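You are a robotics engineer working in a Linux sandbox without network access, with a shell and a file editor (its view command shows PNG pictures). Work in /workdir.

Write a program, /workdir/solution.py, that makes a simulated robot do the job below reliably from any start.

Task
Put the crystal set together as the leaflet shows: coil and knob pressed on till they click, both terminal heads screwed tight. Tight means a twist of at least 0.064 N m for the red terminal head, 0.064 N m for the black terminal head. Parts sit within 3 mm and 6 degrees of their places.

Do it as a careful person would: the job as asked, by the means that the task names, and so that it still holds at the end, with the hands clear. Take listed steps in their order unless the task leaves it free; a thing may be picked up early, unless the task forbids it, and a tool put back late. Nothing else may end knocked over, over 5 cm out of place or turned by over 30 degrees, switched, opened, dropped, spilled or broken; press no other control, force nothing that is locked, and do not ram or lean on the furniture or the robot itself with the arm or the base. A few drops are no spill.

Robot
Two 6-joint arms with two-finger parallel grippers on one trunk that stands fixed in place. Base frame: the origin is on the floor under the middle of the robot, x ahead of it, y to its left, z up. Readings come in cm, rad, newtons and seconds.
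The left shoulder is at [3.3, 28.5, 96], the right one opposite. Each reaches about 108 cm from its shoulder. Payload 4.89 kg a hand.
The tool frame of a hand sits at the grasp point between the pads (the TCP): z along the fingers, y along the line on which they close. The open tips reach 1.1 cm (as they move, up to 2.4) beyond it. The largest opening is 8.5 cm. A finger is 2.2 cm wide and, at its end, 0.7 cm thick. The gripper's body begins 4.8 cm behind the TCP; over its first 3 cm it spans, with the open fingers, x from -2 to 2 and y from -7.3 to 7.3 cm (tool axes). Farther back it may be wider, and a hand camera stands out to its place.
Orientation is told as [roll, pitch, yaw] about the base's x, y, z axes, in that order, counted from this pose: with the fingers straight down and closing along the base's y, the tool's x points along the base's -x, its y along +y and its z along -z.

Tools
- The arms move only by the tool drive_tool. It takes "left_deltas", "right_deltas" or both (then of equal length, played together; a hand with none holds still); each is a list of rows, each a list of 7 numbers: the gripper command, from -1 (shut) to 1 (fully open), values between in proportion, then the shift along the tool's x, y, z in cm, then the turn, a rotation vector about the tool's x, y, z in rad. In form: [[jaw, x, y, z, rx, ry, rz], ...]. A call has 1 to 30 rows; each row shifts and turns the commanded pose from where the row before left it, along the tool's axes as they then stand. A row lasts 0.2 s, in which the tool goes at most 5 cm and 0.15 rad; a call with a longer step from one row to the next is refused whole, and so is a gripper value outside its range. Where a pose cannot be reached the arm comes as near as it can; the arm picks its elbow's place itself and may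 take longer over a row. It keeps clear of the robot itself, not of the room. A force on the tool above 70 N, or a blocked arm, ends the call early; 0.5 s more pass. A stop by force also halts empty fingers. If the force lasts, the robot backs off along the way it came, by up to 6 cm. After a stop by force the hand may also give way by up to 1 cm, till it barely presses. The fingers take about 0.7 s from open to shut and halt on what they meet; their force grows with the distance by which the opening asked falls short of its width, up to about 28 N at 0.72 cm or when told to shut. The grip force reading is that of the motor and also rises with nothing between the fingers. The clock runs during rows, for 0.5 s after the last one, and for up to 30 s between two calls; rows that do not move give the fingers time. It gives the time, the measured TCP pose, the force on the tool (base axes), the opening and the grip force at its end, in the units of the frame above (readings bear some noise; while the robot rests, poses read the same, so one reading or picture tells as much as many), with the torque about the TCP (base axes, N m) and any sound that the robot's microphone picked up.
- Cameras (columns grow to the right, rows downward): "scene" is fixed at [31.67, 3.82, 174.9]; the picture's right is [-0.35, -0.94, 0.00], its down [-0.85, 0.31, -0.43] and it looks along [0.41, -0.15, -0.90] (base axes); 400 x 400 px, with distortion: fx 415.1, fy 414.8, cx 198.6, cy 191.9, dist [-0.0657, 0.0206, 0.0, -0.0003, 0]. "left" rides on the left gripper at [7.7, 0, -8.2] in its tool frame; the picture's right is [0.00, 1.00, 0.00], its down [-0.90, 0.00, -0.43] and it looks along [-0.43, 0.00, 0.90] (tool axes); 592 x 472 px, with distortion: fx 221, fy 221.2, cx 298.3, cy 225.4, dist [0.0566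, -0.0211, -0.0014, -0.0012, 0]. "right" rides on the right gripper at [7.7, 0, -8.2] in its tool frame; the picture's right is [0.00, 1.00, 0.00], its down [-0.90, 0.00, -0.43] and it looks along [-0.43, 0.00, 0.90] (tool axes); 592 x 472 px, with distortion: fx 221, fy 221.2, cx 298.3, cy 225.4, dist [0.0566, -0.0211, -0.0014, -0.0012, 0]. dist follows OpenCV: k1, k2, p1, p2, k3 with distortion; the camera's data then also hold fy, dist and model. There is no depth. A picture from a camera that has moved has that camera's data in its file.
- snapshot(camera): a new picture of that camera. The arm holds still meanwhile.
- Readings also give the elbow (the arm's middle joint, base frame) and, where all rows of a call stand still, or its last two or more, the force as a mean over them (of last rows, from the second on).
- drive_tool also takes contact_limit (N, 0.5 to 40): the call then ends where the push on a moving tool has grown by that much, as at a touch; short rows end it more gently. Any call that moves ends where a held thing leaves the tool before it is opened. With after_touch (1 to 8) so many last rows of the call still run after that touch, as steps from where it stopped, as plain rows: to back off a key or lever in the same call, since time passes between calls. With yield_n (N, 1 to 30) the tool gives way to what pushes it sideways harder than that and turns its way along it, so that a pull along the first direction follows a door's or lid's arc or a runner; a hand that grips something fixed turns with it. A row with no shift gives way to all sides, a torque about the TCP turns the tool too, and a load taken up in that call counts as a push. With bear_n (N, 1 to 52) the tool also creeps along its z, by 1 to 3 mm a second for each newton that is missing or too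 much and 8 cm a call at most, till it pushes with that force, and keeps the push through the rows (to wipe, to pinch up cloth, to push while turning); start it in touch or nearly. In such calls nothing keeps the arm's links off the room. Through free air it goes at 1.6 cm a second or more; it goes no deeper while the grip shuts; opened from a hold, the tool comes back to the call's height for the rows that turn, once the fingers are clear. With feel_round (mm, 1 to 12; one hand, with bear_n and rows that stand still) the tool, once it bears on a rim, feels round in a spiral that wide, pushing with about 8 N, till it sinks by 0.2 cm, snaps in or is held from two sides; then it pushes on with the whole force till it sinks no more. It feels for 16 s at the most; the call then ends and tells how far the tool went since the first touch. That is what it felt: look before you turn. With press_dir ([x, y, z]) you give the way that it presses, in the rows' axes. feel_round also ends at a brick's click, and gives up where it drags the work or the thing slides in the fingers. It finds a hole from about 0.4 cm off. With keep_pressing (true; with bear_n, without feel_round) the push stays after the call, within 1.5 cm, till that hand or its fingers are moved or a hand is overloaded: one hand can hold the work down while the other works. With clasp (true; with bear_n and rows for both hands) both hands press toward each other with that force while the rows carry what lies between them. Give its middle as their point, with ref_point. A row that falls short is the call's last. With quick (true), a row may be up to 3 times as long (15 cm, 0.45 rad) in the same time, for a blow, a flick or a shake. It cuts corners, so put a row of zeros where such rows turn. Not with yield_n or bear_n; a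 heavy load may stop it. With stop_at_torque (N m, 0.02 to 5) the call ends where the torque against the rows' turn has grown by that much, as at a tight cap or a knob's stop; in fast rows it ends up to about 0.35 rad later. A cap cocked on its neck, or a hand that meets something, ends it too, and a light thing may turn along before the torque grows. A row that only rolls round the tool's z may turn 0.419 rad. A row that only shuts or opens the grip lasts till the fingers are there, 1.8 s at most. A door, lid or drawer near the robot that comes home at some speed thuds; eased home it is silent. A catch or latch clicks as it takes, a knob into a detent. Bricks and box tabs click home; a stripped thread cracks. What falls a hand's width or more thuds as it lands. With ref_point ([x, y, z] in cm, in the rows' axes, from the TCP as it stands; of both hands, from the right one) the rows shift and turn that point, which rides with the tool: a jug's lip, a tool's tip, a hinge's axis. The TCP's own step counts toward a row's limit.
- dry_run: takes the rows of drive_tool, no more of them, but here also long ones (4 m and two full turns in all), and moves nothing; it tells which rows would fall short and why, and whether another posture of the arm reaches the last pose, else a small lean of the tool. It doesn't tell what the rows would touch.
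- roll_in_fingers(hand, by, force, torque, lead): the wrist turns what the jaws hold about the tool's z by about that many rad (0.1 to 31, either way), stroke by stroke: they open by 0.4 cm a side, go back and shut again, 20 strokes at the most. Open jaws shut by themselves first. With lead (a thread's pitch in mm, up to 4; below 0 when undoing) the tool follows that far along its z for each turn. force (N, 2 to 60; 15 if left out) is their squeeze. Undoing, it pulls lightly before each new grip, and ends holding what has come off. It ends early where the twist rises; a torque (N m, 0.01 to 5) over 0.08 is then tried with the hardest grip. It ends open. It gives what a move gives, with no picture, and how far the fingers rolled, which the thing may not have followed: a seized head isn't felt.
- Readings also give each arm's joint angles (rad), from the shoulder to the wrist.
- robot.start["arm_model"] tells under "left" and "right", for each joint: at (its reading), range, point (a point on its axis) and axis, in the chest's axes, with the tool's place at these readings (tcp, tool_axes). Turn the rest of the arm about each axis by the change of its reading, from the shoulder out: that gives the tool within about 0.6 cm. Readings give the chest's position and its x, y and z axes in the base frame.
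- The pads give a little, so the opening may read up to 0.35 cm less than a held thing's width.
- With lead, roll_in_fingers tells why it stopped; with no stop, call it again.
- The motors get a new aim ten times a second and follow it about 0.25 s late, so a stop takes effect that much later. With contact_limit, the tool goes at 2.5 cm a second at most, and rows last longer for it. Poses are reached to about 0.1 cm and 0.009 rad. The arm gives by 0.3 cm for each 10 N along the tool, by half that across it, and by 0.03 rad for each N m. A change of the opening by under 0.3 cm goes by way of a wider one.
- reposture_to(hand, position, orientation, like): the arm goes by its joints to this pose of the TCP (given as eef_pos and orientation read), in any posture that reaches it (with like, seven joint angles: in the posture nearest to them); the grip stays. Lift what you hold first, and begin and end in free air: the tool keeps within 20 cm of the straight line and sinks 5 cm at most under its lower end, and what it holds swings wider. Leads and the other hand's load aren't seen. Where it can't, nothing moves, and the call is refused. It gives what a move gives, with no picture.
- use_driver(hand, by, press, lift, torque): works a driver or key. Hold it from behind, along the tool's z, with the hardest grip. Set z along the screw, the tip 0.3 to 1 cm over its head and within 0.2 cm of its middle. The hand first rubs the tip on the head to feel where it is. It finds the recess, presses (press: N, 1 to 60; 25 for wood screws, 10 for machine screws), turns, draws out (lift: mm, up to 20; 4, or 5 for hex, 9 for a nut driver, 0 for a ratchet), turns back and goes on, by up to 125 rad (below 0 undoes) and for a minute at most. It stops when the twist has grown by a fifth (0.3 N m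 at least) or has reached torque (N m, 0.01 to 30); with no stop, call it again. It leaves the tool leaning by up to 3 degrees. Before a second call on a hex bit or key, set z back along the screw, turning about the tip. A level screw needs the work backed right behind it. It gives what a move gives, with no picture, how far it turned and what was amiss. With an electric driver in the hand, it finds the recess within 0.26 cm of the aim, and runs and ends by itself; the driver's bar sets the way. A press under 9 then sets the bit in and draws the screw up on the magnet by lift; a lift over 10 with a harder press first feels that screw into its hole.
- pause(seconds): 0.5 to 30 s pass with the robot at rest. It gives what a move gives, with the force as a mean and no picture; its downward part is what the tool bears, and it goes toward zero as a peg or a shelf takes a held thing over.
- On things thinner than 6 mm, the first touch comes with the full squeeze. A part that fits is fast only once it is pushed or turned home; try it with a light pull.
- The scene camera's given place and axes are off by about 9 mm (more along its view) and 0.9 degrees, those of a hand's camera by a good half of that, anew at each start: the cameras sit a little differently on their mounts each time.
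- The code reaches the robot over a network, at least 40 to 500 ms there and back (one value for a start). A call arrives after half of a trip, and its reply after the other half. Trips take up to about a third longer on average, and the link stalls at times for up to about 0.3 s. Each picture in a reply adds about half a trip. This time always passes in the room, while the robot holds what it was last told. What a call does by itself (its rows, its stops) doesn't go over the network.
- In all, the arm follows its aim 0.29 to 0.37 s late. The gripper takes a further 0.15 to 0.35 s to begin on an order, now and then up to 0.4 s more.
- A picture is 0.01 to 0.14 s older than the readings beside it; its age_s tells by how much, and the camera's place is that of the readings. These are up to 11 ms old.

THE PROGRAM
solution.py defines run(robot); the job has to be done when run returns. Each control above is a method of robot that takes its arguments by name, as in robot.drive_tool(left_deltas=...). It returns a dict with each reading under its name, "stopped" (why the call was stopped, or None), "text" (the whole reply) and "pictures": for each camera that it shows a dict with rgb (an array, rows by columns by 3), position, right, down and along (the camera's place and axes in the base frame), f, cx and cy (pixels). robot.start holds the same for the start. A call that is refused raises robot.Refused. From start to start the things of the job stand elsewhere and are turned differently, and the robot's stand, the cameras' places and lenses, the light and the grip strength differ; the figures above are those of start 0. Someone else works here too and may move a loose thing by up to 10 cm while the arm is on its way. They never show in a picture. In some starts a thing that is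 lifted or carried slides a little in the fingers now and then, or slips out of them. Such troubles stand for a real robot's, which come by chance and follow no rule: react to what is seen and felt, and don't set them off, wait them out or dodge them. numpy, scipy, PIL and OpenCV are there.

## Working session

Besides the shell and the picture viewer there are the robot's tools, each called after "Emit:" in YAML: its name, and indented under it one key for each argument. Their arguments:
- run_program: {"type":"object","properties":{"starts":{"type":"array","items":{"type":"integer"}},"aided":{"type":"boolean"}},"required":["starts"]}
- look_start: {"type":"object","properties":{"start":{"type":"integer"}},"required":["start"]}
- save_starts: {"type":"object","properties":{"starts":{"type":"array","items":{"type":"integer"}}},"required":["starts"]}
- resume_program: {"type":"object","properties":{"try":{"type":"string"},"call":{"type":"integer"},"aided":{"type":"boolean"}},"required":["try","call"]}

Start 0 reads:
time_s: 0.0
left_eef_pos: [52.77, 18.85, 109.12]
left_orientation: [0.0, 0.0, 0.0]
left_force: [-0.8, 0.0, 1.0]
left_wrist_torque: [0.01, 0.0, -0.02]
left_finger_gap: 8.52
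left_grasp_force: 0.0
left_joint angles: [0.201, 0.038, 0.0, 1.665, 1.703, 1.571, 0.201]
left_elbow: [7.73, 41.19, 138.28]
right_eef_pos: [62.73, -21.95, 103.12]
right_orientation: [0.0, 0.0, 0.0]
right_force: [-0.2, -0.3, -0.2]
right_wrist_torque: [-0.02, 0.02, 0.01]
right_finger_gap: 8.55
right_grasp_force: 0.1
right_joint angles: [0.115, 0.255, 0.0, 1.569, 1.824, 1.571, 0.115]
right_elbow: [16.58, -39.96, 136.93]
chest position: [0.01, 0.0, 95.99]
chest axes: [[1.0, 0.0, 0.0], [0.0, 1.0, 0.0], [0.0, 0.0, 1.0]]
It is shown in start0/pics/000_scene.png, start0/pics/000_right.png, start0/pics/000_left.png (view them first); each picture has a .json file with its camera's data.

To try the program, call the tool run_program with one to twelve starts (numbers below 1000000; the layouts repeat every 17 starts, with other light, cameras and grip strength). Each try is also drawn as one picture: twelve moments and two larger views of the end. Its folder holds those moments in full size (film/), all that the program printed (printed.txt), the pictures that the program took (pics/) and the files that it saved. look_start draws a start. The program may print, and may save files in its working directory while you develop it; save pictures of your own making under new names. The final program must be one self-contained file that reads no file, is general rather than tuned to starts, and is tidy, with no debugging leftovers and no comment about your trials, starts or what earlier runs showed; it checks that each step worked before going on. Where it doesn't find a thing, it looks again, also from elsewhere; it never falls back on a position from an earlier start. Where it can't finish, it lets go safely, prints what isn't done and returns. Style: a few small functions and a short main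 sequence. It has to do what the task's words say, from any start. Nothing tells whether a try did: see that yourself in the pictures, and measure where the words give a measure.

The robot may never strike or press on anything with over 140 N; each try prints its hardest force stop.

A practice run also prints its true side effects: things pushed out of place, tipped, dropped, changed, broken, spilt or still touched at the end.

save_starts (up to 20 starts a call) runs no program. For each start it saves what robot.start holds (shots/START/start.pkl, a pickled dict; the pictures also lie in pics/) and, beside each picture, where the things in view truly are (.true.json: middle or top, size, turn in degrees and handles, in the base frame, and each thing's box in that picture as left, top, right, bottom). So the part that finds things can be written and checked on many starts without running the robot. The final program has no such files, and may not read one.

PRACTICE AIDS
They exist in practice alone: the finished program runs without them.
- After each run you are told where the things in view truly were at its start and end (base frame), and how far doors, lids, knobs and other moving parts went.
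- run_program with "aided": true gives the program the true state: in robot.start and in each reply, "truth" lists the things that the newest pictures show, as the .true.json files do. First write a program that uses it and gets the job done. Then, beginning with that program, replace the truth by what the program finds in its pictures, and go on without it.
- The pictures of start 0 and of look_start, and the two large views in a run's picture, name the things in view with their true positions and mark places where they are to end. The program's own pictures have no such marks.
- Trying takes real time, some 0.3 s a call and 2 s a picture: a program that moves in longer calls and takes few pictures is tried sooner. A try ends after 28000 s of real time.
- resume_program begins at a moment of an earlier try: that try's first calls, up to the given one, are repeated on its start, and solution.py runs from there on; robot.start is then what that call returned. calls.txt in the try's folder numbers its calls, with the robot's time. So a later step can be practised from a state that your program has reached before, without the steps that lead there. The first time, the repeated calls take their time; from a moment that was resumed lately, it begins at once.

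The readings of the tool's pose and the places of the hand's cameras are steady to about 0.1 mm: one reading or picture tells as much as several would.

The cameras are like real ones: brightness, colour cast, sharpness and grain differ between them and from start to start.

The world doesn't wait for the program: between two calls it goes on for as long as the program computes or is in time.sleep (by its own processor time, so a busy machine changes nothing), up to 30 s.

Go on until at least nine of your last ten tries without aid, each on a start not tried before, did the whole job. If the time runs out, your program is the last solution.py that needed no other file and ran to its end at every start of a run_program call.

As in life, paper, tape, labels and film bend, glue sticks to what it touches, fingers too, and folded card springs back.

```bash
cd /workdir; ls -laR . | head -50; for f in start0/pics/*.json; do echo $f; cat $f; echo; done; nproc; free -g; python3 -c "import cv2, numpy, scipy; print(cv2.__version__, numpy.__version__, scipy.__version__)"
```

```text
.:
total 16
drwxr-xr-x  4 agent agent 4096 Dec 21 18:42 .
drwxr-xr-x 22 root  root  4096 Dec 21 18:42 ..
drwxr-xr-x  2 agent agent 4096 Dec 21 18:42 pics
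drwxr-xr-x  3 agent agent 4096 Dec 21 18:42 start0

./pics:
total 8
drwxr-xr-x 2 agent agent 4096 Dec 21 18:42 .
drwxr-xr-x 4 agent agent 4096 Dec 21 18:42 ..

./start0:
total 12
drwxr-xr-x 3 agent agent 4096 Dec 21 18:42 .
drwxr-xr-x 4 agent agent 4096 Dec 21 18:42 ..
drwxr-xr-x 2 agent agent 4096 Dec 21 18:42 pics

./start0/pics:
total 1004
drwxr-xr-x 2 agent agent   4096 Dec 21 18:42 .
drwxr-xr-x 3 agent agent   4096 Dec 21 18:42 ..
-rw-r--r-- 1 agent agent    272 Jan  1  1970 000_left.json
-rw-r--r-- 1 agent agent 378724 Jan  1  1970 000_left.png
-rw-r--r-- 1 agent agent    273 Jan  1  1970 000_right.json
-rw-r--r-- 1 agent agent 375205 Jan  1  1970 000_right.png
-rw-r--r-- 1 agent agent    270 Jan  1  1970 000_scene.json
-rw-r--r-- 1 agent agent 247881 Jan  1  1970 000_scene.png
start0/pics/000_left.json
{"position": [45.11, 18.8, 117.22], "right": [-0.0009, 1.0, 0.0003], "down": [0.9029, 0.0007, 0.4299], "along": [0.4299, 0.0007, -0.9029], "f": 221.0, "cx": 298.3, "cy": 225.4, "fy": 221.2, "dist": [0.0566, -0.0211, -0.0014, -0.0012, 0], "model": "radial", "age_s": 0.023}
start0/pics/000_right.json
{"position": [55.06, -21.91, 111.28], "right": [-0.001, 1.0, 0.0004], "down": [0.9028, 0.0008, 0.4301], "along": [0.4301, 0.0008, -0.9028], "f": 221.0, "cx": 298.3, "cy": 225.4, "fy": 221.2, "dist": [0.0566, -0.0211, -0.0014, -0.0012, 0], "model": "radial", "age_s": 0.046}
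start0/pics/000_scene.json
{"position": [31.67, 3.82, 174.9], "right": [-0.3454, -0.9385, 0.0], "down": [-0.8464, 0.3115, -0.432], "along": [0.4054, -0.1492, -0.9019], "f": 415.1, "cx": 198.6, "cy": 191.9, "fy": 414.8, "dist": [-0.0657, 0.0206, 0.0, -0.0003, 0], "model": "radial", "age_s": 0.052}
2
               total        used        free      shared  buff/cache   available
Mem:               3           0           3           0           0           3
Swap:              0           0           0
4.12.0 2.3.5 1.16.1
```

View /workdir/start0/pics/000_scene.png

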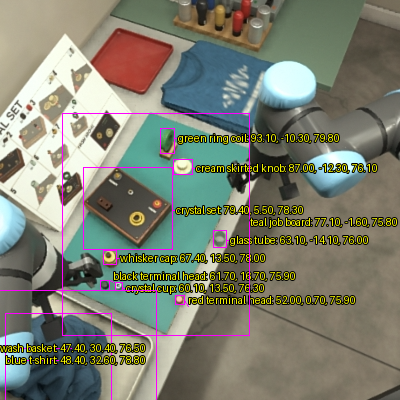

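View /workdir/start0/pics/000_right.png

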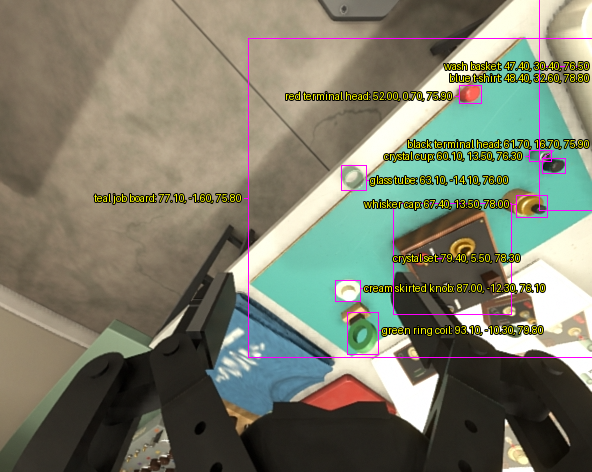

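View /workdir/start0/pics/000_left.png

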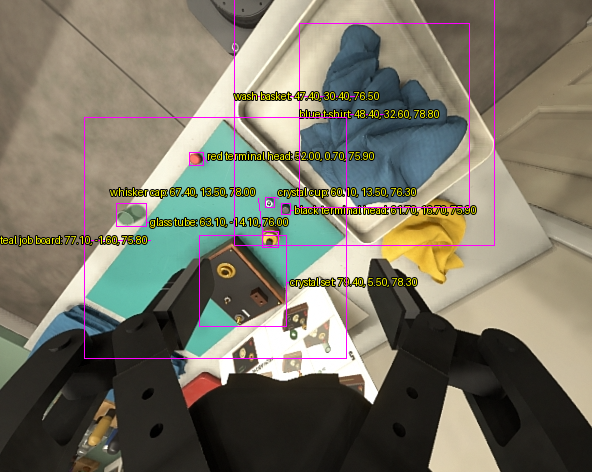

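Emit:
save_starts:
  starts: [0,1,2,3,4,5,6,7,8,9,10,11,12,13,14,15,16]

```text
shots/0: start.pkl, pics/000_scene.true.json, pics/000_right.true.json, pics/000_left.true.json
shots/1: start.pkl, pics/000_scene.true.json, pics/000_right.true.json, pics/000_left.true.json
shots/2: start.pkl, pics/000_scene.true.json, pics/000_right.true.json, pics/000_left.true.json
shots/3: start.pkl, pics/000_scene.true.json, pics/000_right.true.json, pics/000_left.true.json
shots/4: start.pkl, pics/000_scene.true.json, pics/000_right.true.json, pics/000_left.true.json
shots/5: start.pkl, pics/000_scene.true.json, pics/000_right.true.json, pics/000_left.true.json
shots/6: start.pkl, pics/000_scene.true.json, pics/000_right.true.json, pics/000_left.true.json
shots/7: start.pkl, pics/000_scene.true.json, pics/000_right.true.json, pics/000_left.true.json
shots/8: start.pkl, pics/000_scene.true.json, pics/000_right.true.json, pics/000_left.true.json
shots/9: start.pkl, pics/000_scene.true.json, pics/000_right.true.json, pics/000_left.true.json
shots/10: start.pkl, pics/000_scene.true.json, pics/000_right.true.json, pics/000_left.true.json
shots/11: start.pkl, pics/000_scene.true.json, pics/000_right.true.json, pics/000_left.true.json
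shots/12: start.pkl, pics/000_scene.true.json, pics/000_right.true.json, pics/000_left.true.json
shots/13: start.pkl, pics/000_scene.true.json, pics/000_right.true.json, pics/000_left.true.json
shots/14: start.pkl, pics/000_scene.true.json, pics/000_right.true.json, pics/000_left.true.json
shots/15: start.pkl, pics/000_scene.true.json, pics/000_right.true.json, pics/000_left.true.json
shots/16: start.pkl, pics/000_scene.true.json, pics/000_right.true.json, pics/000_left.true.json
```

Emit:
look_start:
  start: 1

```text
time_s: 0.0
left_eef_pos: [60.34, 39.65, 102.19]
left_orientation: [0.0, 0.0, 0.0]
left_force: [-0.1, 0.1, -0.1]
left_wrist_torque: [-0.01, 0.0, 0.0]
left_finger_gap: 8.52
left_grasp_force: 0.0
left_joint angles: [-0.206, 0.126, 0.0, 1.751, 1.876, 1.571, -0.206]
left_elbow: [11.28, 42.52, 138.16]
right_eef_pos: [53.02, -18.18, 102.76]
right_orientation: [0.0, 0.0, 0.0]
right_force: [0.0, 0.3, -0.2]
right_wrist_torque: [-0.01, 0.0, 0.01]
right_finger_gap: 8.52
right_grasp_force: 0.1
right_joint angles: [0.211, 0.082, 0.0, 1.784, 1.866, 1.571, 0.211]
right_elbow: [9.09, -40.78, 138.38]
chest position: [-0.0, 0.01, 96.01]
chest axes: [[1.0, 0.0, 0.0], [0.0, 1.0, 0.0], [0.0, 0.0, 1.0]]
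pictures: runs/002_start1/pics/000_scene.png, runs/002_start1/pics/000_right.png, runs/002_start1/pics/000_left.png
```

```bash
cd /workdir; ls -R shots/0 runs; cat shots/0/pics/000_scene.true.json; echo; python3 -c "
import pickle
d=pickle.load(open('shots/0/start.pkl','rb'))
for k,v in d.items():
    if k=='pictures':
        for c,p in v.items(): print(c,{a:(b if a!='rgb' else b.shape) for a,b in p.items()})
    else: print(k,repr(v))
"
```

```text
runs:
002_start1

runs/002_start1:
pics

runs/002_start1/pics:
000_left.json
000_left.png
000_right.json
000_right.png
000_scene.json
000_scene.png

shots/0:
pics
start.pkl

shots/0/pics:
000_left.json
000_left.png
000_left.true.json
000_right.json
000_right.png
000_right.true.json
000_scene.json
000_scene.png
000_scene.true.json
{"time_s": 0.0, "things": [{"name": "crystal set", "centre": [79.4, 5.5, 78.3], "size": [19.0, 13.6, 6.4], "yaw": 33.0, "tilt": 0, "foot_top_z": [75.1, 81.5], "box": [83, 167, 172, 249]}, {"name": "crystal cup", "centre": [60.1, 13.5, 76.3], "size": [1.4, 1.4, 2.4], "yaw": -116.0, "tilt": 0, "foot_top_z": [75.1, 77.4], "box": [115, 282, 122, 290]}, {"name": "glass tube", "centre": [63.1, -14.1, 76.0], "size": [3.1, 3.0, 4.0], "yaw": -86.0, "tilt": 0, "foot_top_z": [74.0, 78.0], "box": [213, 230, 226, 247]}, {"name": "whisker cap", "centre": [67.4, 13.5, 78.0], "size": [3.2, 3.2, 4.2], "yaw": -44.0, "tilt": 0, "foot_top_z": [75.9, 80.1], "box": [103, 250, 116, 264]}, {"name": "green ring coil", "centre": [93.1, -10.3, 79.8], "size": [6.0, 1.6, 8.8], "yaw": -44.0, "tilt": 0, "foot_top_z": [75.4, 84.2], "box": [160, 128, 174, 153]}, {"name": "cream skirted knob", "centre": [87.0, -12.3, 76.1], "size": [5.2, 5.2, 2.0], "yaw": -109.0, "tilt": 0, "foot_top_z": [75.1, 77.1], "box": [173, 159, 192, 174]},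 {"name": "red terminal head", "centre": [52.0, 0.7, 75.9], "size": [1.9, 1.9, 1.6], "yaw": -41.0, "tilt": 0, "foot_top_z": [75.1, 76.7], "box": [175, 295, 184, 304]}, {"name": "black terminal head", "centre": [61.7, 16.7, 75.9], "size": [1.9, 1.9, 1.6], "yaw": 88.0, "tilt": 0, "foot_top_z": [75.1, 76.7], "box": [100, 280, 109, 290]}, {"name": "blue t-shirt", "centre": [48.4, 32.6, 78.8], "corners": [[33.4, 26.6, 75.1], [47.2, 19.4, 74.6], [58.2, 33.4, 80.5], [47.0, 44.0, 74.7]], "top_z": 88.8, "box": [5, 313, 111, 405]}, {"name": "wash basket", "centre": [47.4, 30.4, 76.5], "size": [35.0, 27.0, 5.0], "yaw": -135.0, "tilt": 0, "foot_top_z": [74.0, 79.0], "box": [-14, 290, 156, 405]}, {"name": "teal job board", "centre": [77.1, -1.6, 75.8], "size": [56.0, 33.0, 3.7], "yaw": -44.0, "tilt": 0, "foot_top_z": [74.0, 77.7], "box": [62, 113, 249, 335]}]}
stopped None
text 'time_s: 0.0\nleft_eef_pos: [52.77, 18.85, 109.12]\nleft_orientation: [0.0, 0.0, 0.0]\nleft_force: [-0.8, 0.0, 1.0]\nleft_wrist_torque: [0.01, 0.0, -0.02]\nleft_finger_gap: 8.52\nleft_grasp_force: 0.0\nleft_joint angles: [0.201, 0.038, 0.0, 1.665, 1.703, 1.571, 0.201]\nleft_elbow: [7.73, 41.19, 138.28]\nright_eef_pos: [62.73, -21.95, 103.12]\nright_orientation: [0.0, 0.0, 0.0]\nright_force: [-0.2, -0.3, -0.2]\nright_wrist_torque: [-0.02, 0.02, 0.01]\nright_finger_gap: 8.55\nright_grasp_force: 0.1\nright_joint angles: [0.115, 0.255, 0.0, 1.569, 1.824, 1.571, 0.115]\nright_elbow: [16.58, -39.96, 136.93]\nchest position: [0.01, 0.0, 95.99]\nchest axes: [[1.0, 0.0, 0.0], [0.0, 1.0, 0.0], [0.0, 0.0, 1.0]]'
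time_s 0.0
left_eef_pos [52.77, 18.85, 109.12]
left_orientation [0.0, 0.0, 0.0]
left_force [-0.8, 0.0, 1.0]
left_wrist_torque [0.01, 0.0, -0.02]
left_finger_gap 8.52
left_grasp_force 0.0
left_joint angles [0.201, 0.038, 0.0, 1.665, 1.703, 1.571, 0.201]
left_elbow [7.73, 41.19, 138.28]
right_eef_pos [62.73, -21.95, 103.12]
right_orientation [0.0, 0.0, 0.0]
right_force [-0.2, -0.3, -0.2]
right_wrist_torque [-0.02, 0.02, 0.01]
right_finger_gap 8.55
right_grasp_force 0.1
right_joint angles [0.115, 0.255, 0.0, 1.569, 1.824, 1.571, 0.115]
right_elbow [16.58, -39.96, 136.93]
chest position [0.01, 0.0, 95.99]
chest axes [[1.0, 0.0, 0.0], [0.0, 1.0, 0.0], [0.0, 0.0, 1.0]]
scene {'position': array([ 31.67,   3.82, 174.9 ]), 'right': array([-0.3454, -0.9385,  0.    ]), 'down': array([-0.8464,  0.3115, -0.432 ]), 'along': array([ 0.4054, -0.1492, -0.9019]), 'f': 415.1, 'cx': 198.6, 'cy': 191.9, 'fy': 414.8, 'dist': array([-0.0657,  0.0206,  0.    , -0.0003,  0.    ]), 'model': 'radial', 'age_s': 0.052, 'rgb': (400, 400, 3)}
right {'position': array([ 55.06, -21.91, 111.28]), 'right': array([-1.e-03,  1.e+00,  4.e-04]), 'down': array([9.028e-01, 8.000e-04, 4.301e-01]), 'along': array([ 4.301e-01,  8.000e-04, -9.028e-01]), 'f': 221.0, 'cx': 298.3, 'cy': 225.4, 'fy': 221.2, 'dist': array([ 0.0566, -0.0211, -0.0014, -0.0012,  0.    ]), 'model': 'radial', 'age_s': 0.046, 'rgb': (472, 592, 3)}
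left {'position': array([ 45.11,  18.8 , 117.22]), 'right': array([-9.e-04,  1.e+00,  3.e-04]), 'down': array([9.029e-01, 7.000e-04, 4.299e-01]), 'along': array([ 4.299e-01,  7.000e-04, -9.029e-01]), 'f': 221.0, 'cx': 298.3, 'cy': 225.4, 'fy': 221.2, 'dist': array([ 0.0566, -0.0211, -0.0014, -0.0012,  0.    ]), 'model': 'radial', 'age_s': 0.023, 'rgb': (472, 592, 3)}
arm_model {'left': {'at': [0.20001, 0.03752, 0.0, 1.66522, 1.70292, 1.57045, 0.20036], 'range': [[-2.96706, 2.96706], [-1.65806, 1.95477], [0.0, 0.0], [0.03491, 2.86234], [-1.15192, 4.76475], [-2.96706, 2.96706], [-3.05433, 3.05433]], 'point': [[6.0, 42.0, 0.0], [3.26, 28.47, 0.0], [3.26, 28.47, 0.0], [7.43, 41.0, 42.47], [45.51, 33.28, 37.31], [42.99, 20.83, 37.31], [52.79, 18.84, 27.31]], 'axis': [[0.0, 0.0, -1.0], [0.1986, 0.9801, 0.0], [0.0, 0.0, 0.0], [0.1986, 0.9801, 0.0], [-0.1986, -0.9801, 0.0], [0.9801, -0.1986, 0.0001], [-0.0001, 0.0004, 1.0]], 'slides': [False, False, False, False, False, False, False], 'tcp': [52.79, 18.84, 13.11], 'tool_axes': [[-1.0, -0.0003, -0.0001], [-0.0003, 1.0, -0.0004], [0.0001, -0.0004, -1.0]]}, 'right': {'at': [0.11519, 0.25499, 0.0, 1.56835, 1.82317, 1.5708, 0.11502], 'range': [[-2.96706, 2.96706], [-1.65806, 1.95477], [0.0, 0.0], [0.03491, 2.86234], [-1.15192, 4.76475], [-2.96706, 2.96706], [-3.05433, 3.05433]], 'point': [[6.0, -42.0, 0.0], [4.41, -28.29, 0.0], [4.41, -28.29, 0.0], [16.57, -40.07, 41.13], [54.27, -35.71, 31.33], [52.81, -23.1, 31.33], [62.75, -21.95, 21.33]], 'axis': [[0.0, 0.0, 1.0], [-0.1149, 0.9934, 0.0], [0.0, 0.0, 0.0], [-0.1149, 0.9934, 0.0], [0.1149, -0.9934, 0.0], [-0.9934, -0.1149, 0.0002], [-0.0001, -0.0001, -1.0]], 'slides': [False, False, False, False, False, False, False], 'tcp': [62.74, -21.95, 7.13], 'tool_axes': [[-1.0, -0.0001, 0.0001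], [-0.0001, 1.0, -0.0001], [-0.0001, -0.0001, -1.0]]}}
```

```bash
cd /workdir; mkdir -p my; python3 -c "
from PIL import Image
W=Image.new('RGB',(400*5,400*4))
for i in range(17):
    W.paste(Image.open(f'shots/{i}/pics/000_scene.png'),(400*(i%5),400*(i//5)))
W.save('my/scenes.png')
"
```

```text
(no output)
```

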